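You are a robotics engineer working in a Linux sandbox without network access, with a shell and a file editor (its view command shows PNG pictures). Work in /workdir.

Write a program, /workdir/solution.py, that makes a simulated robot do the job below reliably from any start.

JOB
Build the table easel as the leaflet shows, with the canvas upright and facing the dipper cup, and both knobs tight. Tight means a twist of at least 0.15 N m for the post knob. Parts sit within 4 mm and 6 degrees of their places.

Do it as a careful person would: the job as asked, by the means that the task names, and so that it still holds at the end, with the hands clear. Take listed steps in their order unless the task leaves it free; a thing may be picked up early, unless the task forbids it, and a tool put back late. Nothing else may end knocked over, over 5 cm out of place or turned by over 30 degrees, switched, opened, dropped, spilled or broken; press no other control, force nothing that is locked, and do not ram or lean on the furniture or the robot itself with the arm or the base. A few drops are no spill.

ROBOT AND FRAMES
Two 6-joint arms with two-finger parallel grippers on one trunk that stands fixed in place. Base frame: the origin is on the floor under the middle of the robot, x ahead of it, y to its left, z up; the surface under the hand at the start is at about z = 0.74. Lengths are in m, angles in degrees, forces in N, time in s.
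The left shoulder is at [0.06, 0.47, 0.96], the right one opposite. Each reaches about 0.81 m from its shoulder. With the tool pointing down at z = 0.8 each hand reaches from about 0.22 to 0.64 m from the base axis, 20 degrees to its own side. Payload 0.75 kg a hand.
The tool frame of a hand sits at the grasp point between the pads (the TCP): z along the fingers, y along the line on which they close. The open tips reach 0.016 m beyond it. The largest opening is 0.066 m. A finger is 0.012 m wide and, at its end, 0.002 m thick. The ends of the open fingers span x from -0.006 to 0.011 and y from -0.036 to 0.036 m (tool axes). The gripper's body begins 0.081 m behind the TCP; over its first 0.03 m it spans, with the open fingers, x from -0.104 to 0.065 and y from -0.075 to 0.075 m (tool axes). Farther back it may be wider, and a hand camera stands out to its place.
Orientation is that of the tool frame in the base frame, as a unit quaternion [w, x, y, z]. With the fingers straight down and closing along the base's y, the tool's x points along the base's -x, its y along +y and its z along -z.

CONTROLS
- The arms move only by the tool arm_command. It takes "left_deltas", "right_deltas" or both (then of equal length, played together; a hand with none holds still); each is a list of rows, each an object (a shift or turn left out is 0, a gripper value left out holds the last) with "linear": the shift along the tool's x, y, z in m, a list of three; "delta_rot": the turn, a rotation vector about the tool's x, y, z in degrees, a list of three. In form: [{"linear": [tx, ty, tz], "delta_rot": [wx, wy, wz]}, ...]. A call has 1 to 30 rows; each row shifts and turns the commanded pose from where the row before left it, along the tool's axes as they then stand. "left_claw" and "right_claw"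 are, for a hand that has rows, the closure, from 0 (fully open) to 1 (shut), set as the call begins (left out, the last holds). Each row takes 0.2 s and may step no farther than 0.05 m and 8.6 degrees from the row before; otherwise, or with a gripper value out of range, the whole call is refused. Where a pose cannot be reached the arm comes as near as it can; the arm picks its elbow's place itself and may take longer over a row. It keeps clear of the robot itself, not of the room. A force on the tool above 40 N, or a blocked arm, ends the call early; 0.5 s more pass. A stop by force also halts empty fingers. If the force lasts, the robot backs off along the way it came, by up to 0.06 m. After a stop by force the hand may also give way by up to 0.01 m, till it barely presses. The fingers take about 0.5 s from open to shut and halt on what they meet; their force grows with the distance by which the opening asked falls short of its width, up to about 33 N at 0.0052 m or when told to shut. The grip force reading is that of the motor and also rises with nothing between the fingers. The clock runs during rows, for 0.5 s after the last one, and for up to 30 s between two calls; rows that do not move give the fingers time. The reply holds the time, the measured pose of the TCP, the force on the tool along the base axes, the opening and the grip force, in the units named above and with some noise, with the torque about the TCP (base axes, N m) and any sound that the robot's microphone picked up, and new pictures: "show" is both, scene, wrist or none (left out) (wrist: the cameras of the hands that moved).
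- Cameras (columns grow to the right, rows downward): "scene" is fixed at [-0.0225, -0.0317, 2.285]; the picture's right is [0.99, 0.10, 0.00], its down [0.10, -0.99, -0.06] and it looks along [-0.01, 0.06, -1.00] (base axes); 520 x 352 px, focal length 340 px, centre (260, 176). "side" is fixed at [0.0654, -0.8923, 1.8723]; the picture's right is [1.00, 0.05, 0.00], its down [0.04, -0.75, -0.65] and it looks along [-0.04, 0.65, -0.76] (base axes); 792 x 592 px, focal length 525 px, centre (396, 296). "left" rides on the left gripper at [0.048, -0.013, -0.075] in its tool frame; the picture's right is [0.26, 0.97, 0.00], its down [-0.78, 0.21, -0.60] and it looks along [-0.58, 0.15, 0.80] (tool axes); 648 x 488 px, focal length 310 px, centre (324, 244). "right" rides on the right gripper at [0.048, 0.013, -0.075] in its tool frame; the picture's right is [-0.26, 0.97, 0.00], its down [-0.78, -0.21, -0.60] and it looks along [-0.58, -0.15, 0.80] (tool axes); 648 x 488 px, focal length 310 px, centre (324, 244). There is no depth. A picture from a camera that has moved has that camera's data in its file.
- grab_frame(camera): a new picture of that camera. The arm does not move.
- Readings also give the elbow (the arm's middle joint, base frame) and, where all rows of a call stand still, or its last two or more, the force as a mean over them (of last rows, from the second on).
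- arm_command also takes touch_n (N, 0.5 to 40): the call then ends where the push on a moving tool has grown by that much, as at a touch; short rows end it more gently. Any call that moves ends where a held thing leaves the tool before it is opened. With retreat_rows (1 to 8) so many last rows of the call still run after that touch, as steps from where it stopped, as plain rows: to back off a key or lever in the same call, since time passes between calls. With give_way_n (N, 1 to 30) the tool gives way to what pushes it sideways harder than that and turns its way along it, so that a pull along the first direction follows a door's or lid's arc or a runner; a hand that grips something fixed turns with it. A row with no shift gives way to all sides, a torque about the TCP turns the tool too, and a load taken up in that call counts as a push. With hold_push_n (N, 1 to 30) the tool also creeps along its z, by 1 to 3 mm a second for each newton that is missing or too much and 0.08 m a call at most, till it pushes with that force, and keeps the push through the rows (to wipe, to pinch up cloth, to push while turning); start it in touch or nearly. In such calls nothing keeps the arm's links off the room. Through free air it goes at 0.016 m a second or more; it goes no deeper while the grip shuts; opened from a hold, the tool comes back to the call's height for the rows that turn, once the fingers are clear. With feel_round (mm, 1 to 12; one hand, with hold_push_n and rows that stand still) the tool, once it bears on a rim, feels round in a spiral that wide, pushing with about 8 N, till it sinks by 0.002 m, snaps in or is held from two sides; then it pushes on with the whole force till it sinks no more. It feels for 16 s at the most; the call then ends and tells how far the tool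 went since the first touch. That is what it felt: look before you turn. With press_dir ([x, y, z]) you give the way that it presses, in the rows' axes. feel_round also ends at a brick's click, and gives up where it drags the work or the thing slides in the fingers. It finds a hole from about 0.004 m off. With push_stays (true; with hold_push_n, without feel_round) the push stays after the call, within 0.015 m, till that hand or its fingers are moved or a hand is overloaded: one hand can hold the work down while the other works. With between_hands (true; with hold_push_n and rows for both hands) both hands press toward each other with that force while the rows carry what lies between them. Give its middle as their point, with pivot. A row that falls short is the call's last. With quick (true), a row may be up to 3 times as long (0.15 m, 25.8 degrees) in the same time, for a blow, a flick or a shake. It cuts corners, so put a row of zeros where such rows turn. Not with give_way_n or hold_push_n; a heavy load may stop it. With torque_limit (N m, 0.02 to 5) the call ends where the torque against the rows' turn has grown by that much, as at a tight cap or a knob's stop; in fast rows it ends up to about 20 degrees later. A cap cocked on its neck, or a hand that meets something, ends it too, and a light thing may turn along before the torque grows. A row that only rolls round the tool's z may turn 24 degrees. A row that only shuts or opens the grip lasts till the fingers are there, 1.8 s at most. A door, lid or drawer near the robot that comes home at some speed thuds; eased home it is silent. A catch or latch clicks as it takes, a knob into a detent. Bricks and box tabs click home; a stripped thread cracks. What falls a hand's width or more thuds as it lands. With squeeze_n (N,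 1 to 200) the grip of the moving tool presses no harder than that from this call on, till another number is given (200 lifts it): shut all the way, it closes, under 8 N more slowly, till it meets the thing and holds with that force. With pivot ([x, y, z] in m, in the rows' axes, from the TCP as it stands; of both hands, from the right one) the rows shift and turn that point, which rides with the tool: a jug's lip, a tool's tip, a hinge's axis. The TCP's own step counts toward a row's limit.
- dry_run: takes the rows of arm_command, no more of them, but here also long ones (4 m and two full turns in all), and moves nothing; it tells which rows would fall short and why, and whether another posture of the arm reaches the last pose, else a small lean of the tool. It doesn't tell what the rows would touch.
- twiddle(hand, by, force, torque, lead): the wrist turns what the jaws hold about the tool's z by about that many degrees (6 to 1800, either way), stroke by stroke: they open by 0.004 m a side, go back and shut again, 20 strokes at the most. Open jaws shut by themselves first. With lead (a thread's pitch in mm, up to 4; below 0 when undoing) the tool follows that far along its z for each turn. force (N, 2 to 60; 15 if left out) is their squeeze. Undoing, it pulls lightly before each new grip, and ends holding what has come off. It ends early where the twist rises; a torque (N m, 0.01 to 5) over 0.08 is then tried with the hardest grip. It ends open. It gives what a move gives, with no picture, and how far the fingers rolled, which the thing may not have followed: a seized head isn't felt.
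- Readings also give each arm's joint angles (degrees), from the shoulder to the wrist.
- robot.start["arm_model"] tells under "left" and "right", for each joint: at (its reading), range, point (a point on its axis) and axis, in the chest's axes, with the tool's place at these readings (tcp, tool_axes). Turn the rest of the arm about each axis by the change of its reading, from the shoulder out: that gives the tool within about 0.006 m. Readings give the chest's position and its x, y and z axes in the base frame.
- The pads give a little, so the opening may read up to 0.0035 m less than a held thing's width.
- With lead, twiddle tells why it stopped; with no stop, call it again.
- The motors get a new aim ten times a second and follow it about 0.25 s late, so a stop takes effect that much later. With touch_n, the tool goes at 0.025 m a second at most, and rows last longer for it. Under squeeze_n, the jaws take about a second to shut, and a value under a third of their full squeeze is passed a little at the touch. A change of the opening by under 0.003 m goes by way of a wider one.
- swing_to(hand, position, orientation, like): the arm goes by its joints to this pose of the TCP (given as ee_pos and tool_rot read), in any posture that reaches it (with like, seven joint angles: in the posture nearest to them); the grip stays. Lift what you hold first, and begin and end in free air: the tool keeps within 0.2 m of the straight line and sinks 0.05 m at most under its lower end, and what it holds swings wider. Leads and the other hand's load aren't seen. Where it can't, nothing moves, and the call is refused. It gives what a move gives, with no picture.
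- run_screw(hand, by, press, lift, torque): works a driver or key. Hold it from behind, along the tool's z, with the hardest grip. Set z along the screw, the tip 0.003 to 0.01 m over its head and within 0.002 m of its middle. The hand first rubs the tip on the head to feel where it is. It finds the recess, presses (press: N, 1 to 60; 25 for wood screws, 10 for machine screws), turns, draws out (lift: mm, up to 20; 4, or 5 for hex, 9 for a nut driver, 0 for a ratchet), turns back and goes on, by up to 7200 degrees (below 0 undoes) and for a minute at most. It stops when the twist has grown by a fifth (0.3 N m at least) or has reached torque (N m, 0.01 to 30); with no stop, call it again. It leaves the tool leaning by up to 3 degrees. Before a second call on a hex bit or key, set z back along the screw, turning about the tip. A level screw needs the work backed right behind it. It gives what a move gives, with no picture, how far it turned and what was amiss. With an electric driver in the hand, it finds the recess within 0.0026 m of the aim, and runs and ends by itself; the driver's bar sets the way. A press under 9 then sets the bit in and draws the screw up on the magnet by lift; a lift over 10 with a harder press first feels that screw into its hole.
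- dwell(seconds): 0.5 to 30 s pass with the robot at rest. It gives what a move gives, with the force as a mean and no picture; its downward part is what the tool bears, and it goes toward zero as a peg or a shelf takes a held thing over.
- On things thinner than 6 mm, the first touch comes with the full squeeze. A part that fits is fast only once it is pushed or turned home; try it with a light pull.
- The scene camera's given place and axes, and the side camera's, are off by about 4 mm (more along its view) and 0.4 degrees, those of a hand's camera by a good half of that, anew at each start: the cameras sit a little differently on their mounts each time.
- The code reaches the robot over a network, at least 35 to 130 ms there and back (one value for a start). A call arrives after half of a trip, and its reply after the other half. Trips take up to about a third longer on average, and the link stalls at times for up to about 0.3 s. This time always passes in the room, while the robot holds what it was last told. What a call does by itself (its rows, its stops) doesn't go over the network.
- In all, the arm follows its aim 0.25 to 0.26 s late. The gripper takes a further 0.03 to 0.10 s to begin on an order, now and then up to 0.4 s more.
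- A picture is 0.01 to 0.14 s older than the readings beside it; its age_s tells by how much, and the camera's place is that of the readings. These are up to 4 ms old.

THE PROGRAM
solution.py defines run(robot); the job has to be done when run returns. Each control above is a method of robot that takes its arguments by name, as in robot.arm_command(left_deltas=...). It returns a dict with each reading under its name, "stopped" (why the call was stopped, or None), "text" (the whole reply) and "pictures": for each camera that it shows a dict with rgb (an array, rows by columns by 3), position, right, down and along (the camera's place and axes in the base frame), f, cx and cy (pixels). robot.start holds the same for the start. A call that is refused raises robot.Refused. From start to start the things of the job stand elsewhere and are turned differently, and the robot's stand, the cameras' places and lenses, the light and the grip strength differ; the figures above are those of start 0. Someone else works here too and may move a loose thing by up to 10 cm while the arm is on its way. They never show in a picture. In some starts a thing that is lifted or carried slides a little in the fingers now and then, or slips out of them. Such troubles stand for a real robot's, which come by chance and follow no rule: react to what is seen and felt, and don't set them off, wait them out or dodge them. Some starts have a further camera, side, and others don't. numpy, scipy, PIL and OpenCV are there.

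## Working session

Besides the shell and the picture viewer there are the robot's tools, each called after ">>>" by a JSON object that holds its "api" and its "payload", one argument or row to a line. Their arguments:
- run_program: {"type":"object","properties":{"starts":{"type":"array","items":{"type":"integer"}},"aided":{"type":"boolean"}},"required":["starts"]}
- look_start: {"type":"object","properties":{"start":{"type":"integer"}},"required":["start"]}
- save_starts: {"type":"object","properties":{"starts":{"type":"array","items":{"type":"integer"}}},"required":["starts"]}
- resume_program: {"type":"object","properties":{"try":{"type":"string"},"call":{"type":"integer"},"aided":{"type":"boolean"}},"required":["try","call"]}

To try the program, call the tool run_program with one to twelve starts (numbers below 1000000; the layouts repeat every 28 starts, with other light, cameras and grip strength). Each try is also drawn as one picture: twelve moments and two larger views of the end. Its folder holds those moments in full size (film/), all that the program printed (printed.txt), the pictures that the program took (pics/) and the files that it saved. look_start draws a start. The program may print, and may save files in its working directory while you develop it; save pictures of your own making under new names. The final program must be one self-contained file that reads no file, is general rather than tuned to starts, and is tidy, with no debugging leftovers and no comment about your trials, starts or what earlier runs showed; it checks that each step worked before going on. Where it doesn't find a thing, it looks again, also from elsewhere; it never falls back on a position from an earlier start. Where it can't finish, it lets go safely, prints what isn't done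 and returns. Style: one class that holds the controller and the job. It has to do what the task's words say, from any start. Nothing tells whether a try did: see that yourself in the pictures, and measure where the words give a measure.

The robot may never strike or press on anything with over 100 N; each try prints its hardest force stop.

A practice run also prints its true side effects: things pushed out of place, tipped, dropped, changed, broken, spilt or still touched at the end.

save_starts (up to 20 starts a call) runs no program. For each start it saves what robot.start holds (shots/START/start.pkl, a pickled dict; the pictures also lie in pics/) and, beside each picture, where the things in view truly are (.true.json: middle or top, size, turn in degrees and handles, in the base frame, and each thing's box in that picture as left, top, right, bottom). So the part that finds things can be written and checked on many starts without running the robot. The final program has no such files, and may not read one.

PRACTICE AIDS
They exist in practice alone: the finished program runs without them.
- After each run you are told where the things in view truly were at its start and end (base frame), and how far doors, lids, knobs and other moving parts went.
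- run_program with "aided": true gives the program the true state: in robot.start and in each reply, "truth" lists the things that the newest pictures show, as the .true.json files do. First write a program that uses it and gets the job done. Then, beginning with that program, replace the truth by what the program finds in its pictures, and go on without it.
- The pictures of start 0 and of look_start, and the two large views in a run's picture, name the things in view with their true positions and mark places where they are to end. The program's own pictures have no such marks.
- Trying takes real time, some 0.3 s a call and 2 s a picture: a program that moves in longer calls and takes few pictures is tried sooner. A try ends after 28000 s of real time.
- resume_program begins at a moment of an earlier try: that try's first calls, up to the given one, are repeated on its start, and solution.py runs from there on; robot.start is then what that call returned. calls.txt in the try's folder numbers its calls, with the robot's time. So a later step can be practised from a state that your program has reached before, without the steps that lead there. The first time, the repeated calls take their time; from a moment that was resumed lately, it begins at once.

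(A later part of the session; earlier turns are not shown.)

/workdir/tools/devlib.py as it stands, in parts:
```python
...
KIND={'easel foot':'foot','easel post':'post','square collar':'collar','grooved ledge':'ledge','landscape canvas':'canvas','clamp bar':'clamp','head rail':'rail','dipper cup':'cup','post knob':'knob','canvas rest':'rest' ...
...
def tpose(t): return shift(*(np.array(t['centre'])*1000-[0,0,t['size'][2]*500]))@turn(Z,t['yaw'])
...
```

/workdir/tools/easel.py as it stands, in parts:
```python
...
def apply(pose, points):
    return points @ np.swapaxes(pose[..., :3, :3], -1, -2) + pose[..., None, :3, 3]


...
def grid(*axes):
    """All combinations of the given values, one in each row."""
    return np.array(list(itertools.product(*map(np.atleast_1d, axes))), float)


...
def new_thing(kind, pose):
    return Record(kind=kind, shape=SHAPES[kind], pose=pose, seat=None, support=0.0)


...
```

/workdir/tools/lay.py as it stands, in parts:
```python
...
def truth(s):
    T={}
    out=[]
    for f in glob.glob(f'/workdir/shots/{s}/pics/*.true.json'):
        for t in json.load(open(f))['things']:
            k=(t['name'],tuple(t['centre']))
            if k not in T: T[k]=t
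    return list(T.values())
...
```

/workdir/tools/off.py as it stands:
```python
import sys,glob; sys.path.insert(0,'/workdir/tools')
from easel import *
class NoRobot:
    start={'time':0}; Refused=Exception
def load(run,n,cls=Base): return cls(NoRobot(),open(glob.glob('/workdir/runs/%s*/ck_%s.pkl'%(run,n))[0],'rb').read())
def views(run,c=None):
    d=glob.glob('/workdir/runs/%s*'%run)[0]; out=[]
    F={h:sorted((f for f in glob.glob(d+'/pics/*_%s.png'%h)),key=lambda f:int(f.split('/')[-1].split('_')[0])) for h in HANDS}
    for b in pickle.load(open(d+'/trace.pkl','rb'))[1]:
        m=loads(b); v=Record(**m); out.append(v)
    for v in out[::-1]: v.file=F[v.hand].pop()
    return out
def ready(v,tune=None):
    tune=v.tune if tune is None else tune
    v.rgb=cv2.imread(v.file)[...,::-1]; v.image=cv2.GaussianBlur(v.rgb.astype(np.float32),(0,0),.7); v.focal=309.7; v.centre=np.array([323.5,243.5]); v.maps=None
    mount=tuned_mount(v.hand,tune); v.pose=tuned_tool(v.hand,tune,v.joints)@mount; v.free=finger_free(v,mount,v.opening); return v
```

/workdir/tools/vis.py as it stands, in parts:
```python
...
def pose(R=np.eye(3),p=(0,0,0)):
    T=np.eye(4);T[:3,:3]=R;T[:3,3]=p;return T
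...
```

>>> {"api": "run_program", "payload": {
  "starts": [0,1,4,5],
  "aided": true
}}

```text
start 0: the program ran to its end; ended at 127 s after 92 calls; force stops 0; side effects: none; picture: runs/032_start0/film.png
truly, at the start (base frame, m): easel foot middle [0.54, -0.014, 0.759], turned 92.0 degrees; easel post middle [0.609, 0.274, 0.851], turned -75.0 degrees; square collar middle [0.265, 0.368, 0.753], turned 90.0 degrees; easel post middle [0.627, 0.207, 0.851], turned -75.0 degrees; square collar middle [0.513, 0.167, 0.753], turned -35.0 degrees; grooved ledge middle [0.335, 0.044, 0.748], turned -13.0 degrees; landscape canvas middle [0.568, -0.229, 0.791], turned -82.0 degrees; clamp bar middle [0.336, -0.156, 0.748], turned -90.0 degrees; head rail middle [0.257, -0.156, 0.746], turned 97.0 degrees; dipper cup middle [0.348, 0.252, 0.754], turned -31.0 degrees; post knob middle [0.463, -0.17, 0.748], turned 167.0 degrees; post knob middle [0.406, -0.151, 0.748], turned -161.0 degrees; canvas rest middle [0.568, -0.229, 0.748], turned -82.0 degrees; leaflet middle [0.751, -0.082, 0.873], turned -86.0 degrees
truly, at the end (base frame, m): easel foot middle [0.54, -0.014, 0.759], turned 92.0 degrees; easel post middle [0.609, 0.274, 0.851], turned -75.0 degrees; square collar middle [0.265, 0.368, 0.753], turned 90.0 degrees; easel post middle [0.627, 0.207, 0.851], turned -75.0 degrees; square collar middle [0.513, 0.167, 0.753], turned -35.0 degrees; grooved ledge middle [0.335, 0.044, 0.748], turned -13.0 degrees; landscape canvas middle [0.568, -0.229, 0.791], turned -82.0 degrees; clamp bar middle [0.336, -0.156, 0.748], turned -90.0 degrees; head rail middle [0.257, -0.156, 0.746], turned 97.0 degrees; dipper cup middle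 [0.348, 0.252, 0.754], turned -31.0 degrees; post knob middle [0.463, -0.17, 0.748], turned 167.0 degrees; post knob middle [0.406, -0.151, 0.748], turned -161.0 degrees
[92 127s] CK end
real 136 s cpu 5

start 1: the program ran to its end; ended at 132 s after 92 calls; force stops 0; side effects: none; picture: runs/032_start1/film.png
truly, at the start (base frame, m): easel foot middle [0.443, 0.043, 0.759], turned -89.0 degrees; easel post middle [0.511, 0.36, 0.851], turned -100.0 degrees; square collar middle [0.673, 0.261, 0.753], turned 124.0 degrees; easel post middle [0.498, 0.291, 0.851], turned -100.0 degrees; square collar middle [0.592, 0.186, 0.753], turned 128.0 degrees; grooved ledge middle [0.374, 0.4, 0.748], turned -91.0 degrees; landscape canvas middle [0.509, -0.146, 0.791], turned -73.0 degrees; clamp bar middle [0.368, -0.194, 0.748], turned -96.0 degrees; head rail middle [0.289, -0.165, 0.746], turned 96.0 degrees; dipper cup middle [0.288, 0.088, 0.754], turned 148.0 degrees; post knob middle [0.585, 0.032, 0.748], turned -165.0 degrees; post knob middle [0.515, -0.34, 0.748], turned 47.0 degrees; canvas rest middle [0.509, -0.146, 0.748], turned -73.0 degrees; post holder middle [0.505, 0.325, 0.753], turned -100.0 degrees; leaflet middle [0.759, -0.028, 0.873], turned -84.0 degrees
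truly, at the end (base frame, m): easel foot middle [0.443, 0.043, 0.759], turned -89.0 degrees; easel post middle [0.511, 0.36, 0.851], turned -100.0 degrees; square collar middle [0.673, 0.261, 0.753], turned 124.0 degrees; easel post middle [0.498, 0.291, 0.851], turned -100.0 degrees; square collar middle [0.592, 0.186, 0.753], turned 128.0 degrees; grooved ledge middle [0.374, 0.4, 0.748], turned -91.0 degrees; landscape canvas middle [0.509, -0.146, 0.791], turned -73.0 degrees; clamp bar middle [0.368, -0.194, 0.748], turned -96.0 degrees; head rail middle [0.289, -0.165, 0.746], turned 96.0 degrees; dipper cup middle [0.288, 0.088, 0.754], turned 148.0 degrees; post knob middle [0.585, 0.032, 0.748], turned -165.0 degrees; post knob middle [0.515, -0.34, 0.748], turned 47.0 degrees
[92 132s] CK end
real 139 s cpu 4

start 4: the program ran to its end; ended at 128 s after 92 calls; force stops 0; side effects: none; picture: runs/032_start4/film.png
truly, at the start (base frame, m): easel foot middle [0.416, 0.017, 0.759], turned -93.0 degrees; easel post middle [0.436, 0.312, 0.851], turned -96.0 degrees; square collar middle [0.525, 0.222, 0.753], turned 107.0 degrees; easel post middle [0.429, 0.242, 0.851], turned -96.0 degrees; square collar middle [0.256, 0.269, 0.753], turned -84.0 degrees; grooved ledge middle [0.531, 0.395, 0.748], turned -176.0 degrees; landscape canvas middle [0.382, -0.222, 0.791], turned -104.0 degrees; clamp bar middle [0.286, -0.305, 0.748], turned 86.0 degrees; head rail middle [0.221, -0.195, 0.746], turned -87.0 degrees; dipper cup middle [0.286, 0.15, 0.754], turned -8.0 degrees; post knob middle [0.55, -0.196, 0.748], turned 68.0 degrees; post knob middle [0.283, 0.03, 0.748], turned -137.0 degrees; post holder middle [0.433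, 0.277, 0.753], turned -96.0 degrees; canvas rest middle [0.382, -0.222, 0.748], turned -104.0 degrees
truly, at the end (base frame, m): easel foot middle [0.416, 0.017, 0.759], turned -93.0 degrees; easel post middle [0.436, 0.312, 0.851], turned -96.0 degrees; square collar middle [0.525, 0.222, 0.753], turned 107.0 degrees; easel post middle [0.429, 0.242, 0.851], turned -96.0 degrees; square collar middle [0.256, 0.269, 0.753], turned -84.0 degrees; grooved ledge middle [0.531, 0.395, 0.748], turned -176.0 degrees; landscape canvas middle [0.382, -0.222, 0.791], turned -104.0 degrees; clamp bar middle [0.286, -0.305, 0.748], turned 86.0 degrees; head rail middle [0.221, -0.195, 0.746], turned -87.0 degrees; dipper cup middle [0.286, 0.15, 0.754], turned -8.0 degrees; post knob middle [0.55, -0.196, 0.748], turned 68.0 degrees; post knob middle [0.283, 0.03, 0.748], turned -137.0 degrees; manikin forearm middle [0.395, -0.56, 0.784], turned -90.0 degrees
[92 128s] CK end
real 137 s cpu 4

start 5: the program ran to its end; ended at 123 s after 89 calls; force stops 0; side effects: none; picture: runs/032_start5/film.png
truly, at the start (base frame, m): easel foot middle [0.411, 0.011, 0.759], turned 178.0 degrees; easel post middle [0.656, 0.217, 0.851], turned -81.0 degrees; square collar middle [0.595, 0.016, 0.753], turned -18.0 degrees; easel post middle [0.667, 0.148, 0.851], turned -81.0 degrees; square collar middle [0.249, 0.198, 0.753], turned 64.0 degrees; grooved ledge middle [0.464, 0.375, 0.748], turned -89.0 degrees; landscape canvas middle [0.44, -0.276, 0.791], turned -109.0 degrees; clamp bar middle [0.511, -0.115, 0.748], turned 178.0 degrees; head rail middle [0.352, -0.324, 0.746], turned -91.0 degrees; dipper cup middle [0.341, 0.161, 0.754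], turned -79.0 degrees; post knob middle [0.247, 0.048, 0.748], turned -54.0 degrees; post knob middle [0.536, -0.2, 0.748], turned 110.0 degrees; canvas rest middle [0.44, -0.276, 0.748], turned -109.0 degrees
truly, at the end (base frame, m): easel foot middle [0.411, 0.011, 0.759], turned 178.0 degrees; easel post middle [0.656, 0.217, 0.851], turned -81.0 degrees; square collar middle [0.595, 0.016, 0.753], turned -18.0 degrees; easel post middle [0.667, 0.148, 0.851], turned -81.0 degrees; square collar middle [0.249, 0.198, 0.753], turned 64.0 degrees; grooved ledge middle [0.464, 0.375, 0.748], turned -89.0 degrees; landscape canvas middle [0.44, -0.276, 0.791], turned -109.0 degrees; clamp bar middle [0.511, -0.115, 0.748], turned 178.0 degrees; head rail middle [0.352, -0.324, 0.746], turned -91.0 degrees; dipper cup middle [0.341, 0.161, 0.754], turned -79.0 degrees; post knob middle [0.247, 0.048, 0.748], turned -54.0 degrees; post knob middle [0.536, -0.2, 0.748], turned 110.0 degrees
[89 123s] CK end
real 131 s cpu 5
```

```bash
cd /workdir && cat > /tmp/a.py <<'E'
from off import *
V=views('032_start4')
ims=[cv2.resize(cv2.imread(v.file),None,fx=.55,fy=.55,interpolation=cv2.INTER_AREA) for v in V[:16]]
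cv2.imwrite('view/a.png',np.vstack([np.hstack(ims[k:k+4]) for k in range(0,16,4)]))
for v in V[:8]: print(v.hand,v.joints,v.pose[:3,3],v.pose[:3,2])
E
./py /tmp/a.py
```

```text
left [  9.84 -20.39 118.5   11.04  92.96  -7.38] [ 229.56  410.44 1109.78] [ 0.41 -0.16 -0.9 ]
left [ 8.21  3.59 95.65  9.83 73.48 18.83] [ 400.4   371.01 1084.63] [ 0.61  0.13 -0.78]
left [34.72 34.19 49.51  7.88 87.02 32.76] [ 443.14  139.54 1084.63] [ 0.63 -0.03 -0.78]
left [ 38.74  35.06  51.45  27.88 111.75  28.25] [ 358.97  130.26 1109.41] [ 0.09 -0.15 -0.98]
right [  9.78 -20.38 118.66  10.9   92.81  -7.58] [ 229.55 -411.06 1108.79] [ 0.41  0.15 -0.9 ]
right [ 8.26  3.46 95.72  9.91 73.29 18.62] [ 400.13 -370.7  1085.01] [ 0.62 -0.13 -0.78]
right [34.74 34.25 49.31  7.75 87.14 32.45] [ 443.27 -139.79 1084.9 ] [ 0.63  0.03 -0.78]
right [ 38.81  35.27  51.33  27.76 111.68  28.26] [ 359.3  -129.47 1107.93] [ 0.09  0.15 -0.98]
```

View /workdir/view/a.png

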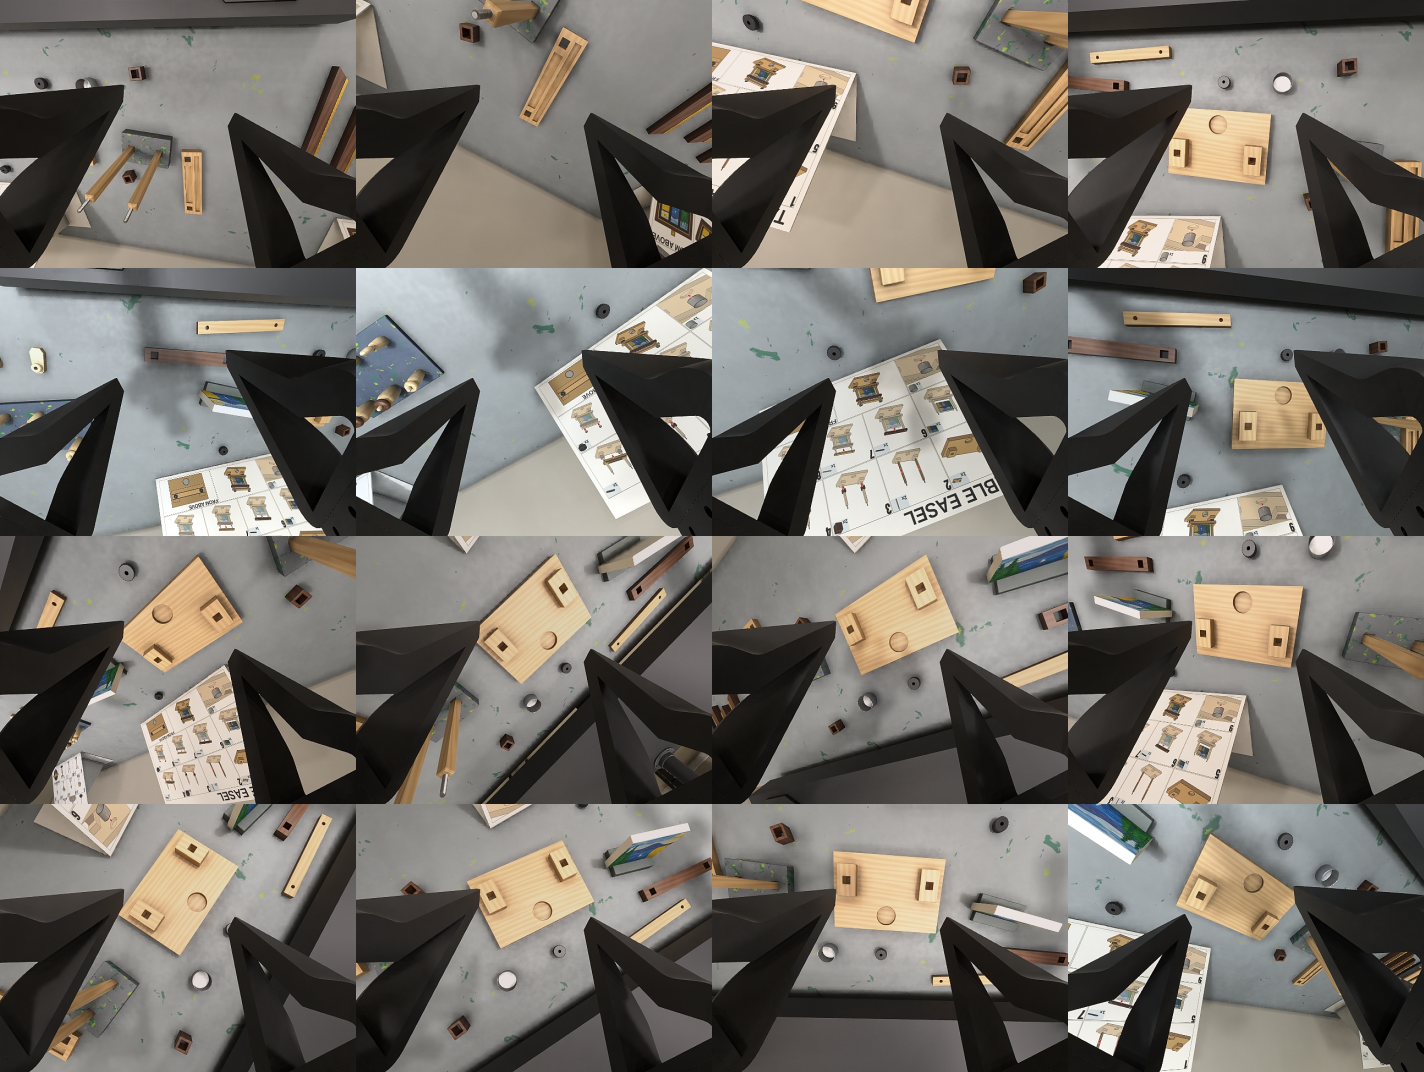

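>>> {"api": "run_program", "payload": {
  "starts": [3,7,10,11,13,18,19,20,22,23,26,27],
  "aided": true
}}

```text
start 3: the program ran to its end; ended at 120 s after 90 calls; force stops 0; side effects: none; picture: runs/033_start3/film.png
truly, at the start (base frame, m): easel foot middle [0.57, 0.024, 0.759], turned -84.0 degrees; easel post middle [0.59, 0.298, 0.851], turned -84.0 degrees; square collar middle [0.508, 0.336, 0.753], turned -13.0 degrees; easel post middle [0.598, 0.228, 0.851], turned -84.0 degrees; square collar middle [0.371, 0.13, 0.753], turned 59.0 degrees; grooved ledge middle [0.379, 0.313, 0.748], turned 61.0 degrees; landscape canvas middle [0.589, -0.217, 0.791], turned -72.0 degrees; clamp bar middle [0.322, -0.292, 0.748], turned -71.0 degrees; head rail middle [0.418, -0.178, 0.746], turned 93.0 degrees; dipper cup middle [0.388, -0.034, 0.754], turned -76.0 degrees; post knob middle [0.305, -0.09, 0.748], turned 98.0 degrees; post knob middle [0.664, -0.225, 0.748], turned 2.0 degrees; post holder middle [0.594, 0.263, 0.753], turned -84.0 degrees
truly, at the end (base frame, m): easel foot middle [0.57, 0.024, 0.759], turned -84.0 degrees; easel post middle [0.59, 0.298, 0.851], turned -84.0 degrees; square collar middle [0.508, 0.336, 0.753], turned -13.0 degrees; easel post middle [0.598, 0.228, 0.851], turned -84.0 degrees; square collar middle [0.371, 0.13, 0.753], turned 59.0 degrees; grooved ledge middle [0.379, 0.313, 0.748], turned 61.0 degrees; landscape canvas middle [0.589, -0.217, 0.791], turned -72.0 degrees; clamp bar middle [0.322, -0.292, 0.748], turned -71.0 degrees; head rail middle [0.418, -0.178, 0.746], turned 93.0 degrees; dipper cup middle [0.388, -0.034, 0.754], turned -76.0 degrees; post knob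 middle [0.305, -0.09, 0.748], turned 98.0 degrees; post knob middle [0.664, -0.225, 0.748], turned 2.0 degrees
[90 120s] CK end
real 136 s cpu 4

start 7: the program ran to its end; ended at 130 s after 90 calls; force stops 0; side effects: none; picture: runs/033_start7/film.png
truly, at the start (base frame, m): easel foot middle [0.437, -0.027, 0.759], turned -98.0 degrees; easel post middle [0.52, 0.214, 0.851], turned -85.0 degrees; square collar middle [0.317, 0.239, 0.753], turned -100.0 degrees; easel post middle [0.527, 0.144, 0.851], turned -85.0 degrees; square collar middle [0.669, 0.094, 0.753], turned 161.0 degrees; grooved ledge middle [0.573, -0.069, 0.748], turned 89.0 degrees; landscape canvas middle [0.544, -0.256, 0.791], turned -85.0 degrees; clamp bar middle [0.37, -0.298, 0.748], turned -107.0 degrees; head rail middle [0.24, -0.12, 0.746], turned 95.0 degrees; dipper cup middle [0.333, 0.179, 0.754], turned -64.0 degrees; post knob middle [0.276, 0.023, 0.748], turned -166.0 degrees; post knob middle [0.269, -0.329, 0.748], turned -164.0 degrees; post holder middle [0.523, 0.179, 0.753], turned -85.0 degrees; canvas rest middle [0.544, -0.256, 0.748], turned -85.0 degrees
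truly, at the end (base frame, m): easel foot middle [0.437, -0.027, 0.759], turned -98.0 degrees; easel post middle [0.52, 0.214, 0.851], turned -85.0 degrees; square collar middle [0.317, 0.239, 0.753], turned -100.0 degrees; easel post middle [0.527, 0.144, 0.851], turned -85.0 degrees; square collar middle [0.669, 0.094, 0.753], turned 161.0 degrees; grooved ledge middle [0.573, -0.069, 0.748], turned 89.0 degrees; landscape canvas middle [0.544, -0.256, 0.791], turned -85.0 degrees; clamp bar middle [0.37, -0.298, 0.748], turned -107.0 degrees; head rail middle [0.24, -0.12, 0.746], turned 95.0 degrees; dipper cup middle [0.333, 0.179, 0.754], turned -64.0 degrees; post knob middle [0.276, 0.023, 0.748], turned -166.0 degrees; post knob middle [0.269, -0.329, 0.748], turned -164.0 degrees
[90 130s] CK end
real 138 s cpu 4

start 10: the program ran to its end; ended at 118 s after 84 calls; force stops 0; side effects: none; picture: runs/033_start10/film.png
truly, at the start (base frame, m): easel foot middle [0.458, 0.017, 0.759], turned 178.0 degrees; easel post middle [0.452, 0.266, 0.851], turned -75.0 degrees; square collar middle [0.553, 0.259, 0.753], turned -69.0 degrees; easel post middle [0.47, 0.198, 0.851], turned -75.0 degrees; square collar middle [0.421, -0.122, 0.753], turned 119.0 degrees; grooved ledge middle [0.251, 0.175, 0.748], turned -105.0 degrees; landscape canvas middle [0.512, -0.332, 0.791], turned -93.0 degrees; clamp bar middle [0.419, -0.189, 0.748], turned 173.0 degrees; head rail middle [0.317, -0.339, 0.746], turned -91.0 degrees; dipper cup middle [0.258, 0.03, 0.754], turned 25.0 degrees; post knob middle [0.29, -0.124, 0.748], turned 56.0 degrees; post knob middle [0.425, -0.288, 0.748], turned 133.0 degrees; canvas rest middle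 [0.512, -0.332, 0.748], turned -93.0 degrees; post holder middle [0.461, 0.232, 0.753], turned -75.0 degrees; leaflet middle [0.708, -0.207, 0.873], turned -94.0 degrees
truly, at the end (base frame, m): easel foot middle [0.458, 0.017, 0.759], turned 178.0 degrees; easel post middle [0.452, 0.266, 0.851], turned -75.0 degrees; square collar middle [0.553, 0.259, 0.753], turned -69.0 degrees; easel post middle [0.47, 0.198, 0.851], turned -75.0 degrees; square collar middle [0.421, -0.122, 0.753], turned 119.0 degrees; grooved ledge middle [0.251, 0.175, 0.748], turned -105.0 degrees; landscape canvas middle [0.512, -0.332, 0.791], turned -93.0 degrees; clamp bar middle [0.419, -0.189, 0.748], turned 173.0 degrees; head rail middle [0.317, -0.339, 0.746], turned -91.0 degrees; dipper cup middle [0.258, 0.03, 0.754], turned 25.0 degrees; post knob middle [0.29, -0.124, 0.748], turned 56.0 degrees; post knob middle [0.425, -0.288, 0.748], turned 133.0 degrees
[84 118s] CK end
real 133 s cpu 5

start 11: the program ran to its end; ended at 130 s after 94 calls; force stops 0; side effects: none; picture: runs/033_start11/film.png
truly, at the start (base frame, m): easel foot middle [0.472, -0.072, 0.759], turned -77.0 degrees; easel post middle [0.525, 0.175, 0.851], turned -80.0 degrees; square collar middle [0.313, 0.166, 0.753], turned 73.0 degrees; easel post middle [0.537, 0.106, 0.851], turned -80.0 degrees; square collar middle [0.649, 0.189, 0.753], turned -99.0 degrees; grooved ledge middle [0.227, 0.202, 0.748], turned -82.0 degrees; landscape canvas middle [0.547, -0.331, 0.791], turned -93.0 degrees; clamp bar middle [0.326, -0.489, 0.748], turned -162.0 degrees; head rail middle [0.207, -0.297, 0.746], turned -91.0 degrees; dipper cup middle [0.248, -0.094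, 0.754], turned -48.0 degrees; post knob middle [0.309, -0.327, 0.748], turned 84.0 degrees; post knob middle [0.376, -0.311, 0.748], turned -171.0 degrees; post holder middle [0.531, 0.14, 0.753], turned -80.0 degrees; canvas rest middle [0.547, -0.331, 0.748], turned -93.0 degrees; leaflet middle [0.704, -0.311, 0.873], turned -88.0 degrees
truly, at the end (base frame, m): easel foot middle [0.472, -0.072, 0.759], turned -77.0 degrees; easel post middle [0.525, 0.175, 0.851], turned -80.0 degrees; square collar middle [0.313, 0.166, 0.753], turned 73.0 degrees; easel post middle [0.537, 0.106, 0.851], turned -80.0 degrees; square collar middle [0.649, 0.189, 0.753], turned -99.0 degrees; grooved ledge middle [0.227, 0.202, 0.748], turned -82.0 degrees; landscape canvas middle [0.547, -0.331, 0.791], turned -93.0 degrees; clamp bar middle [0.326, -0.489, 0.748], turned -162.0 degrees; head rail middle [0.207, -0.297, 0.746], turned -91.0 degrees; dipper cup middle [0.248, -0.094, 0.754], turned -48.0 degrees; post knob middle [0.309, -0.327, 0.748], turned 84.0 degrees; post knob middle [0.376, -0.311, 0.748], turned -171.0 degrees; long frame moulding middle [0.37, 0.491, 0.751], turned -2.0 degrees
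[94 130s] CK end
real 153 s cpu 5

start 13: the program ran to its end; ended at 119 s after 87 calls; force stops 0; side effects: none; picture: runs/033_start13/film.png
truly, at the start (base frame, m): easel foot middle [0.462, -0.001, 0.759], turned 82.0 degrees; easel post middle [0.527, 0.264, 0.851], turned -61.0 degrees; square collar middle [0.33, 0.412, 0.753], turned 0.0 degrees; easel post middle [0.561, 0.203, 0.851], turned -61.0 degrees; square collar middle [0.378, 0.242, 0.753], turned 64.0 degrees; grooved ledge middle [0.265, 0.271, 0.748], turned -53.0 degrees; landscape canvas middle [0.463, -0.255, 0.791], turned -72.0 degrees; clamp bar middle [0.317, -0.225, 0.748], turned -106.0 degrees; head rail middle [0.224, 0.014, 0.746], turned -94.0 degrees; dipper cup middle [0.325, 0.028, 0.754], turned 24.0 degrees; post knob middle [0.32, 0.102, 0.748], turned -109.0 degrees; post knob middle [0.198, -0.256, 0.748], turned 137.0 degrees; canvas rest middle [0.463, -0.255, 0.748], turned -72.0 degrees; post holder middle [0.544, 0.234, 0.753], turned -61.0 degrees; leaflet middle [0.687, -0.144, 0.873], turned -86.0 degrees
truly, at the end (base frame, m): easel foot middle [0.462, -0.001, 0.759], turned 82.0 degrees; easel post middle [0.527, 0.264, 0.851], turned -61.0 degrees; square collar middle [0.33, 0.412, 0.753], turned 0.0 degrees; easel post middle [0.561, 0.203, 0.851], turned -61.0 degrees; square collar middle [0.378, 0.242, 0.753], turned 64.0 degrees; grooved ledge middle [0.265, 0.271, 0.748], turned -53.0 degrees; landscape canvas middle [0.463, -0.255, 0.791], turned -72.0 degrees; clamp bar middle [0.317, -0.225, 0.748], turned -106.0 degrees; head rail middle [0.224, 0.014, 0.746], turned -94.0 degrees; dipper cup middle [0.325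, 0.028, 0.754], turned 24.0 degrees; post knob middle [0.32, 0.102, 0.748], turned -109.0 degrees; post knob middle [0.198, -0.256, 0.748], turned 137.0 degrees; manikin forearm middle [0.395, -0.56, 0.784], turned -90.0 degrees
[87 119s] CK end
real 134 s cpu 5

start 18: the program ran to its end; ended at 115 s after 84 calls; force stops 0; side effects: none; picture: runs/033_start18/film.png
truly, at the start (base frame, m): easel foot middle [0.391, 0.106, 0.759], turned -86.0 degrees; easel post middle [0.5, 0.353, 0.851], turned -99.0 degrees; square collar middle [0.23, 0.245, 0.753], turned 45.0 degrees; easel post middle [0.489, 0.284, 0.851], turned -99.0 degrees; square collar middle [0.31, 0.257, 0.753], turned 145.0 degrees; grooved ledge middle [0.344, 0.45, 0.748], turned -96.0 degrees; landscape canvas middle [0.493, -0.181, 0.791], turned -100.0 degrees; clamp bar middle [0.362, -0.157, 0.748], turned 84.0 degrees; head rail middle [0.221, 0.016, 0.746], turned 91.0 degrees; dipper cup middle [0.555, 0.101, 0.754], turned 40.0 degrees; post knob middle [0.53, -0.038, 0.748], turned 116.0 degrees; post knob middle [0.417, -0.155, 0.748], turned -178.0 degrees; post holder middle [0.494, 0.319, 0.753], turned -99.0 degrees; canvas rest middle [0.493, -0.181, 0.748], turned -100.0 degrees; leaflet middle [0.721, -0.068, 0.873], turned -90.0 degrees
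truly, at the end (base frame, m): easel foot middle [0.391, 0.106, 0.759], turned -86.0 degrees; easel post middle [0.5, 0.353, 0.851], turned -99.0 degrees; square collar middle [0.23, 0.245, 0.753], turned 45.0 degrees; easel post middle [0.489, 0.284, 0.851], turned -99.0 degrees; square collar middle [0.31, 0.257, 0.753], turned 145.0 degrees; grooved ledge middle [0.344, 0.45, 0.748], turned -96.0 degrees; landscape canvas middle [0.493, -0.181, 0.791], turned -100.0 degrees; clamp bar middle [0.362, -0.157, 0.748], turned 84.0 degrees; head rail middle [0.221, 0.016, 0.746], turned 91.0 degrees; dipper cup middle [0.555, 0.101, 0.754], turned 40.0 degrees; post knob middle [0.53, -0.038, 0.748], turned 116.0 degrees; post knob middle [0.417, -0.155, 0.748], turned -178.0 degrees; manikin forearm middle [0.395, -0.51, 0.784], turned -90.0 degrees; manikin forearm middle [0.395, -0.57, 0.784], turned -90.0 degrees; manikin shin middle [0.465, -0.51, 0.786], turned -90.0 degrees; manikin foot middle [0.289, -0.548, 0.75], turned -98.0 degrees
[84 115s] CK end
real 136 s cpu 4

start 19: the program ran to its end; ended at 133 s after 91 calls; force stops 0; side effects: none; picture: runs/033_start19/film.png
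truly, at the start (base frame, m): easel foot middle [0.433, 0.092, 0.759], turned -71.0 degrees; easel post middle [0.504, 0.404, 0.851], turned -98.0 degrees; square collar middle [0.38, 0.42, 0.753], turned 72.0 degrees; easel post middle [0.495, 0.335, 0.851], turned -98.0 degrees; square collar middle [0.265, 0.301, 0.753], turned -112.0 degrees; grooved ledge middle [0.316, 0.439, 0.748], turned 88.0 degrees; landscape canvas middle [0.47, -0.166, 0.791], turned -91.0 degrees; clamp bar middle [0.363, -0.168, 0.748], turned 104.0 degrees; head rail middle [0.209, -0.06, 0.746], turned -88.0 degrees; dipper cup middle [0.271, 0.045, 0.754], turned 175.0 degrees; post knob middle [0.549, -0.157, 0.748], turned -109.0 degrees; post knob middle [0.272, 0.106, 0.748], turned 148.0 degrees; post holder middle [0.5, 0.369, 0.753], turned -98.0 degrees; canvas rest middle [0.47, -0.166, 0.748], turned -91.0 degrees
truly, at the end (base frame, m): easel foot middle [0.433, 0.092, 0.759], turned -71.0 degrees; easel post middle [0.504, 0.404, 0.851], turned -98.0 degrees; square collar middle [0.38, 0.42, 0.753], turned 72.0 degrees; easel post middle [0.495, 0.335, 0.851], turned -98.0 degrees; square collar middle [0.265, 0.301, 0.753], turned -112.0 degrees; grooved ledge middle [0.316, 0.439, 0.748], turned 88.0 degrees; landscape canvas middle [0.47, -0.166, 0.791], turned -91.0 degrees; clamp bar middle [0.363, -0.168, 0.748], turned 104.0 degrees; head rail middle [0.209, -0.06, 0.746], turned -88.0 degrees; dipper cup middle [0.271, 0.045, 0.754], turned 175.0 degrees; post knob middle [0.549, -0.157, 0.748], turned -109.0 degrees; post knob middle [0.272, 0.106, 0.748], turned 148.0 degrees; manikin forearm middle [0.395, -0.51, 0.784], turned -90.0 degrees; manikin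 forearm middle [0.395, -0.57, 0.784], turned -90.0 degrees; manikin shin middle [0.465, -0.51, 0.786], turned -90.0 degrees
[91 133s] CK end
real 142 s cpu 5

start 20: the program ran to its end; ended at 130 s after 91 calls; force stops 0; side effects: none; picture: runs/033_start20/film.png
truly, at the start (base frame, m): easel foot middle [0.5, 0.099, 0.759], turned -85.0 degrees; easel post middle [0.562, 0.389, 0.851], turned -82.0 degrees; square collar middle [0.327, 0.15, 0.753], turned -12.0 degrees; easel post middle [0.572, 0.319, 0.851], turned -82.0 degrees; square collar middle [0.705, 0.44, 0.753], turned -144.0 degrees; grooved ledge middle [0.438, 0.358, 0.748], turned 91.0 degrees; landscape canvas middle [0.564, -0.103, 0.791], turned -94.0 degrees; clamp bar middle [0.641, 0.059, 0.748], turned 87.0 degrees; head rail middle [0.634, -0.18, 0.746], turned -89.0 degrees; dipper cup middle [0.468, -0.084, 0.754], turned -134.0 degrees; post knob middle [0.344, 0.04, 0.748], turned -132.0 degrees; post knob middle [0.459, -0.225, 0.748], turned -78.0 degrees; canvas rest middle [0.564, -0.103, 0.748], turned -94.0 degrees; post holder middle [0.567, 0.354, 0.753], turned -82.0 degrees; manikin forearm middle [0.495, -0.51, 0.784], turned -90.0 degrees; leaflet middle [0.795, -0.108, 0.873], turned -96.0 degrees
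truly, at the end (base frame, m): easel foot middle [0.5, 0.099, 0.759], turned -85.0 degrees; easel post middle [0.562, 0.389, 0.851], turned -82.0 degrees; square collar middle [0.327, 0.15, 0.753], turned -12.0 degrees; easel post middle [0.572, 0.319, 0.851], turned -82.0 degrees; square collar middle [0.705, 0.44, 0.753], turned -144.0 degrees; grooved ledge middle [0.438, 0.358, 0.748], turned 91.0 degrees; landscape canvas middle [0.564, -0.103, 0.791], turned -94.0 degrees; clamp bar middle [0.641, 0.059, 0.748], turned 87.0 degrees; head rail middle [0.634, -0.18, 0.746], turned -89.0 degrees; dipper cup middle [0.468, -0.084, 0.754], turned -134.0 degrees; post knob middle [0.344, 0.04, 0.748], turned -132.0 degrees; post knob middle [0.459, -0.225, 0.748], turned -78.0 degrees
[91 130s] CK end
real 139 s cpu 5

start 22: the program ran to its end; ended at 126 s after 89 calls; force stops 0; side effects: none; picture: runs/033_start22/film.png
truly, at the start (base frame, m): easel foot middle [0.475, 0.129, 0.759], turned 179.0 degrees; easel post middle [0.691, 0.273, 0.851], turned -80.0 degrees; square collar middle [0.572, 0.341, 0.753], turned -49.0 degrees; easel post middle [0.704, 0.205, 0.851], turned -80.0 degrees; square collar middle [0.605, 0.257, 0.753], turned -124.0 degrees; grooved ledge middle [0.405, 0.37, 0.748], turned -83.0 degrees; landscape canvas middle [0.477, -0.051, 0.791], turned -92.0 degrees; clamp bar middle [0.392, -0.097, 0.748], turned -96.0 degrees; head rail middle [0.297, -0.163, 0.746], turned -81.0 degrees; dipper cup middle [0.314, 0.304, 0.754], turned -69.0 degrees; post knob middle [0.626, -0.061, 0.748], turned -141.0 degrees; canvas rest middle [0.477, -0.051, 0.748], turned -92.0 degrees; post holder middle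 [0.698, 0.239, 0.753], turned -80.0 degrees
truly, at the end (base frame, m): easel foot middle [0.475, 0.129, 0.759], turned 179.0 degrees; easel post middle [0.691, 0.273, 0.851], turned -80.0 degrees; square collar middle [0.572, 0.341, 0.753], turned -49.0 degrees; easel post middle [0.704, 0.205, 0.851], turned -80.0 degrees; square collar middle [0.605, 0.257, 0.753], turned -124.0 degrees; grooved ledge middle [0.405, 0.37, 0.748], turned -83.0 degrees; landscape canvas middle [0.477, -0.051, 0.791], turned -92.0 degrees; clamp bar middle [0.392, -0.097, 0.748], turned -96.0 degrees; head rail middle [0.297, -0.163, 0.746], turned -81.0 degrees; dipper cup middle [0.314, 0.304, 0.754], turned -69.0 degrees; post knob middle [0.626, -0.061, 0.748], turned -141.0 degrees
[89 126s] CK end
real 148 s cpu 5

start 23: the program ran to its end; ended at 119 s after 87 calls; force stops 0; side effects: none; picture: runs/033_start23/film.png
truly, at the start (base frame, m): easel foot middle [0.435, 0.093, 0.759], turned -90.0 degrees; easel post middle [0.429, 0.395, 0.851], turned -95.0 degrees; square collar middle [0.559, 0.143, 0.753], turned 118.0 degrees; easel post middle [0.423, 0.325, 0.851], turned -95.0 degrees; square collar middle [0.714, 0.338, 0.753], turned 152.0 degrees; grooved ledge middle [0.299, 0.392, 0.748], turned 103.0 degrees; landscape canvas middle [0.5, -0.209, 0.791], turned -79.0 degrees; clamp bar middle [0.306, 0.124, 0.748], turned -100.0 degrees; head rail middle [0.301, -0.136, 0.746], turned -120.0 degrees; dipper cup middle [0.522, 0.282, 0.754], turned -52.0 degrees; post knob middle [0.422, -0.104, 0.748], turned 1.0 degrees; post knob middle [0.423, -0.227, 0.748], turned 57.0 degrees; post holder middle [0.426, 0.36,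 0.753], turned -95.0 degrees; canvas rest middle [0.5, -0.209, 0.748], turned -79.0 degrees
truly, at the end (base frame, m): easel foot middle [0.435, 0.093, 0.759], turned -90.0 degrees; easel post middle [0.429, 0.395, 0.851], turned -95.0 degrees; square collar middle [0.559, 0.143, 0.753], turned 118.0 degrees; easel post middle [0.423, 0.325, 0.851], turned -95.0 degrees; square collar middle [0.714, 0.338, 0.753], turned 152.0 degrees; grooved ledge middle [0.299, 0.392, 0.748], turned 103.0 degrees; landscape canvas middle [0.5, -0.209, 0.791], turned -79.0 degrees; clamp bar middle [0.306, 0.124, 0.748], turned -100.0 degrees; head rail middle [0.301, -0.136, 0.746], turned -120.0 degrees; dipper cup middle [0.522, 0.282, 0.754], turned -52.0 degrees; post knob middle [0.422, -0.104, 0.748], turned 1.0 degrees; post knob middle [0.423, -0.227, 0.748], turned 57.0 degrees; manikin forearm middle [0.445, -0.51, 0.784], turned -90.0 degrees
[87 119s] CK end
real 136 s cpu 4

start 26: the program ran to its end; ended at 125 s after 87 calls; force stops 0; side effects: none; picture: runs/033_start26/film.png
truly, at the start (base frame, m): easel foot middle [0.462, -0.033, 0.759], turned 88.0 degrees; easel post middle [0.649, 0.161, 0.851], turned -118.0 degrees; square collar middle [0.52, 0.2, 0.753], turned 32.0 degrees; easel post middle [0.616, 0.099, 0.851], turned -118.0 degrees; square collar middle [0.596, 0.363, 0.753], turned 140.0 degrees; grooved ledge middle [0.351, 0.272, 0.748], turned 82.0 degrees; landscape canvas middle [0.605, -0.343, 0.791], turned -99.0 degrees; clamp bar middle [0.422, -0.336, 0.748], turned -103.0 degrees; head rail middle [0.338, -0.098, 0.746], turned -90.0 degrees; dipper cup middle [0.428, 0.12, 0.754], turned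 -13.0 degrees; post knob middle [0.601, -0.184, 0.748], turned -55.0 degrees; post knob middle [0.443, -0.187, 0.748], turned 150.0 degrees; canvas rest middle [0.605, -0.343, 0.748], turned -99.0 degrees; post holder middle [0.632, 0.13, 0.753], turned -118.0 degrees; leaflet middle [0.773, -0.183, 0.873], turned -91.0 degrees
truly, at the end (base frame, m): easel foot middle [0.462, -0.033, 0.759], turned 88.0 degrees; easel post middle [0.649, 0.161, 0.851], turned -118.0 degrees; square collar middle [0.52, 0.2, 0.753], turned 32.0 degrees; easel post middle [0.616, 0.099, 0.851], turned -118.0 degrees; square collar middle [0.596, 0.363, 0.753], turned 140.0 degrees; grooved ledge middle [0.351, 0.272, 0.748], turned 82.0 degrees; landscape canvas middle [0.605, -0.343, 0.791], turned -99.0 degrees; clamp bar middle [0.422, -0.336, 0.748], turned -103.0 degrees; head rail middle [0.338, -0.098, 0.746], turned -90.0 degrees; dipper cup middle [0.428, 0.12, 0.754], turned -13.0 degrees; post knob middle [0.601, -0.184, 0.748], turned -55.0 degrees; post knob middle [0.443, -0.187, 0.748], turned 150.0 degrees
[87 125s] CK end
real 150 s cpu 5

start 27: the program ran to its end; ended at 122 s after 89 calls; force stops 0; side effects: none; picture: runs/033_start27/film.png
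truly, at the start (base frame, m): easel foot middle [0.423, 0.025, 0.759], turned -84.0 degrees; easel post middle [0.607, 0.141, 0.851], turned -70.0 degrees; square collar middle [0.306, 0.267, 0.753], turned -165.0 degrees; easel post middle [0.631, 0.075, 0.851], turned -70.0 degrees; square collar middle [0.3, 0.098, 0.753], turned -176.0 degrees; grooved ledge middle [0.411, 0.293, 0.748], turned 83.0 degrees; landscape canvas middle [0.543, -0.224, 0.791], turned -81.0 degrees; clamp bar middle [0.449, -0.372, 0.748], turned -89.0 degrees; head rail middle [0.343, -0.251, 0.746], turned -96.0 degrees; dipper cup middle [0.265, -0.038, 0.754], turned 17.0 degrees; post knob middle [0.547, -0.02, 0.748], turned -53.0 degrees; post knob middle [0.463, -0.165, 0.748], turned 67.0 degrees; canvas rest middle [0.543, -0.224, 0.748], turned -81.0 degrees; post holder middle [0.619, 0.108, 0.753], turned -70.0 degrees; leaflet middle [0.704, -0.269, 0.873], turned -89.0 degrees
truly, at the end (base frame, m): easel foot middle [0.423, 0.025, 0.759], turned -84.0 degrees; easel post middle [0.607, 0.141, 0.851], turned -70.0 degrees; square collar middle [0.306, 0.267, 0.753], turned -165.0 degrees; easel post middle [0.631, 0.075, 0.851], turned -70.0 degrees; square collar middle [0.3, 0.098, 0.753], turned -176.0 degrees; grooved ledge middle [0.411, 0.293, 0.748], turned 83.0 degrees; landscape canvas middle [0.543, -0.224, 0.791], turned -81.0 degrees; clamp bar middle [0.449, -0.372, 0.748], turned -89.0 degrees; head rail middle [0.343, -0.251, 0.746], turned -96.0 degrees; dipper cup middle [0.265, -0.038, 0.754], turned 17.0 degrees; post knob middle [0.547, -0.02, 0.748], turned -53.0 degrees; post knob middle [0.463, -0.165, 0.748], turned 67.0 degrees
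[89 122s] CK end
real 136 s cpu 5
```

```bash
cd /workdir
cat > tools/sets.py <<'E'
from off import *
SETS={int(d.split('start')[1]):os.path.basename(d) for d in glob.glob('/workdir/runs/03[23]_*')}
def tr(s): return pickle.load(open('/workdir/runs/%s/truth.pkl'%SETS[s],'rb'))
def tthings(s): return [new_thing(KIND[t['name']],tpose(t)) for t in tr(s) if t['name'] in KIND]
E
cat > /tmp/a.py <<'E'
from sets import *
for s in sorted(SETS):
    T=tr(s); print(s,len([t for t in T if t['name'] in KIND]),[(t['centre'],t['size'],t['yaw'],t['tilt']) for t in T if t['name']=='leaflet'])
    O=[t for t in T if t['name'] not in KIND and t['name']!='leaflet']
    for side in (1,-1):
        o=[t for t in O if t['centre'][1]*side>0]
        def ext(t):
            c=apply(tpose(t),grid((-.5,.5),(-.5,.5),0)*t['size']*1000); return abs(c[:,1]).min()
        print('      ',sorted((int(ext(t)),int(t['centre'][0]*1000),int(t['foot_top_z'][1]*1000),t['name'][:14]) for t in o)[:4])
E
./py /tmp/a.py
```

```text
0 14 [([0.751, -0.082, 0.873], [0.42, 0.193, 0.265], -86.0, 0)]
       [(625, 420, 761, 'long frame mou'), (697, 440, 761, 'short frame mo')]
       [(550, 515, 820, 'manikin shin'), (551, 445, 817, 'manikin forear'), (583, 339, 760, 'manikin foot'), (611, 445, 817, 'manikin forear')]
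1 14 [([0.759, -0.028, 0.873], [0.42, 0.193, 0.265], -84.0, 0)]
       [(625, 420, 761, 'long frame mou'), (697, 440, 761, 'short frame mo')]
       [(550, 515, 820, 'manikin shin'), (551, 445, 817, 'manikin forear'), (583, 339, 760, 'manikin foot'), (608, 515, 822, 'manikin thigh')]
3 14 [([0.812, -0.111, 0.873], [0.42, 0.193, 0.265], -92.0, 0)]
       [(574, 470, 761, 'long frame mou'), (647, 490, 761, 'short frame mo'), (706, 510, 761, 'short frame mo')]
       [(600, 565, 820, 'manikin shin'), (601, 495, 817, 'manikin forear'), (633, 389, 760, 'manikin foot'), (661, 495, 817, 'manikin forear')]
4 14 [([0.701, -0.174, 0.873], [0.42, 0.193, 0.265], -84.0, 0)]
       [(624, 370, 761, 'long frame mou'), (697, 390, 761, 'short frame mo')]
       [(550, 465, 820, 'manikin shin'), (551, 395, 817, 'manikin forear'), (583, 289, 760, 'manikin foot'), (608, 465, 822, 'manikin thigh')]
5 14 [([0.744, -0.156, 0.873], [0.42, 0.193, 0.265], -96.0, 0)]
       [(575, 420, 761, 'long frame mou'), (647, 440, 761, 'short frame mo'), (706, 460, 761, 'short frame mo')]
       [(600, 515, 820, 'manikin shin'), (601, 445, 817, 'manikin forear'), (633, 339, 760, 'manikin foot'), (661, 445, 817, 'manikin forear')]
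7 14 [([0.754, -0.204, 0.873], [0.42, 0.193, 0.265], -82.0, 0)]
       [(525, 420, 761, 'long frame mou'), (597, 440, 761, 'short frame mo'), (656, 460, 761, 'short frame mo')]
       [(650, 515, 820, 'manikin shin'), (651, 445, 817, 'manikin forear'), (683, 339, 760, 'manikin foot')]
10 14 [([0.708, -0.207, 0.873], [0.42, 0.193, 0.265], -94.0, 0)]
       [(524, 370, 761, 'long frame mou'), (597, 390, 761, 'short frame mo'), (656, 410, 761, 'short frame mo')]
       [(650, 465, 820, 'manikin shin'), (651, 395, 817, 'manikin forear'), (683, 289, 760, 'manikin foot')]
11 14 [([0.704, -0.311, 0.873], [0.42, 0.193, 0.265], -88.0, 0)]
       [(475, 370, 761, 'long frame mou'), (547, 390, 761, 'short frame mo'), (606, 410, 761, 'short frame mo')]
       [(700, 465, 820, 'manikin shin'), (701, 395, 817, 'manikin forear')]
13 14 [([0.687, -0.144, 0.873], [0.42, 0.193, 0.265], -86.0, 0)]
       [(624, 370, 761, 'long frame mou'), (697, 390, 761, 'short frame mo')]
       [(550, 465, 820, 'manikin shin'), (551, 395, 817, 'manikin forear'), (583, 289, 760, 'manikin foot'), (608, 465, 822, 'manikin thigh')]
18 14 [([0.721, -0.068, 0.873], [0.42, 0.193, 0.265], -90.0, 0)]
       [(675, 370, 761, 'long frame mou')]
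       [(500, 465, 820, 'manikin shin'), (501, 395, 817, 'manikin forear'), (533, 289, 760, 'manikin foot'), (558, 465, 822, 'manikin thigh')]
19 14 [([0.705, -0.126, 0.873], [0.42, 0.193, 0.265], -90.0, 0)]
       [(675, 370, 761, 'long frame mou')]
       [(500, 465, 820, 'manikin shin'), (501, 395, 817, 'manikin forear'), (533, 289, 760, 'manikin foot'), (558, 465, 822, 'manikin thigh')]
20 14 [([0.795, -0.108, 0.873], [0.42, 0.193, 0.265], -96.0, 0)]
       [(674, 470, 761, 'long frame mou')]
       [(500, 565, 820, 'manikin shin'), (501, 495, 817, 'manikin forear'), (533, 389, 760, 'manikin foot'), (561, 495, 817, 'manikin forear')]
22 14 [([0.794, -0.168, 0.873], [0.42, 0.193, 0.265], -97.0, 0)]
       [(674, 470, 761, 'long frame mou')]
       [(500, 565, 820, 'manikin shin'), (501, 495, 817, 'manikin forear'), (533, 389, 760, 'manikin foot'), (558, 565, 822, 'manikin thigh')]
23 14 [([0.743, -0.033, 0.873], [0.42, 0.193, 0.265], -89.0, 0)]
       [(674, 420, 761, 'long frame mou')]
       [(500, 515, 820, 'manikin shin'), (501, 445, 817, 'manikin forear'), (533, 339, 760, 'manikin foot'), (558, 515, 822, 'manikin thigh')]
26 14 [([0.773, -0.183, 0.873], [0.42, 0.193, 0.265], -91.0, 0)]
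       [(524, 470, 761, 'long frame mou'), (597, 490, 761, 'short frame mo'), (656, 510, 761, 'short frame mo')]
       [(650, 565, 820, 'manikin shin'), (651, 495, 817, 'manikin forear'), (683, 389, 760, 'manikin foot'), (711, 495, 817, 'manikin forear')]
27 14 [([0.704, -0.269, 0.873], [0.42, 0.193, 0.265], -89.0, 0)]
       [(574, 420, 761, 'long frame mou'), (647, 440, 761, 'short frame mo'), (706, 460, 761, 'short frame mo')]
       [(600, 515, 820, 'manikin shin'), (601, 445, 817, 'manikin forear'), (633, 339, 760, 'manikin foot'), (661, 445, 817, 'manikin forear')]
```

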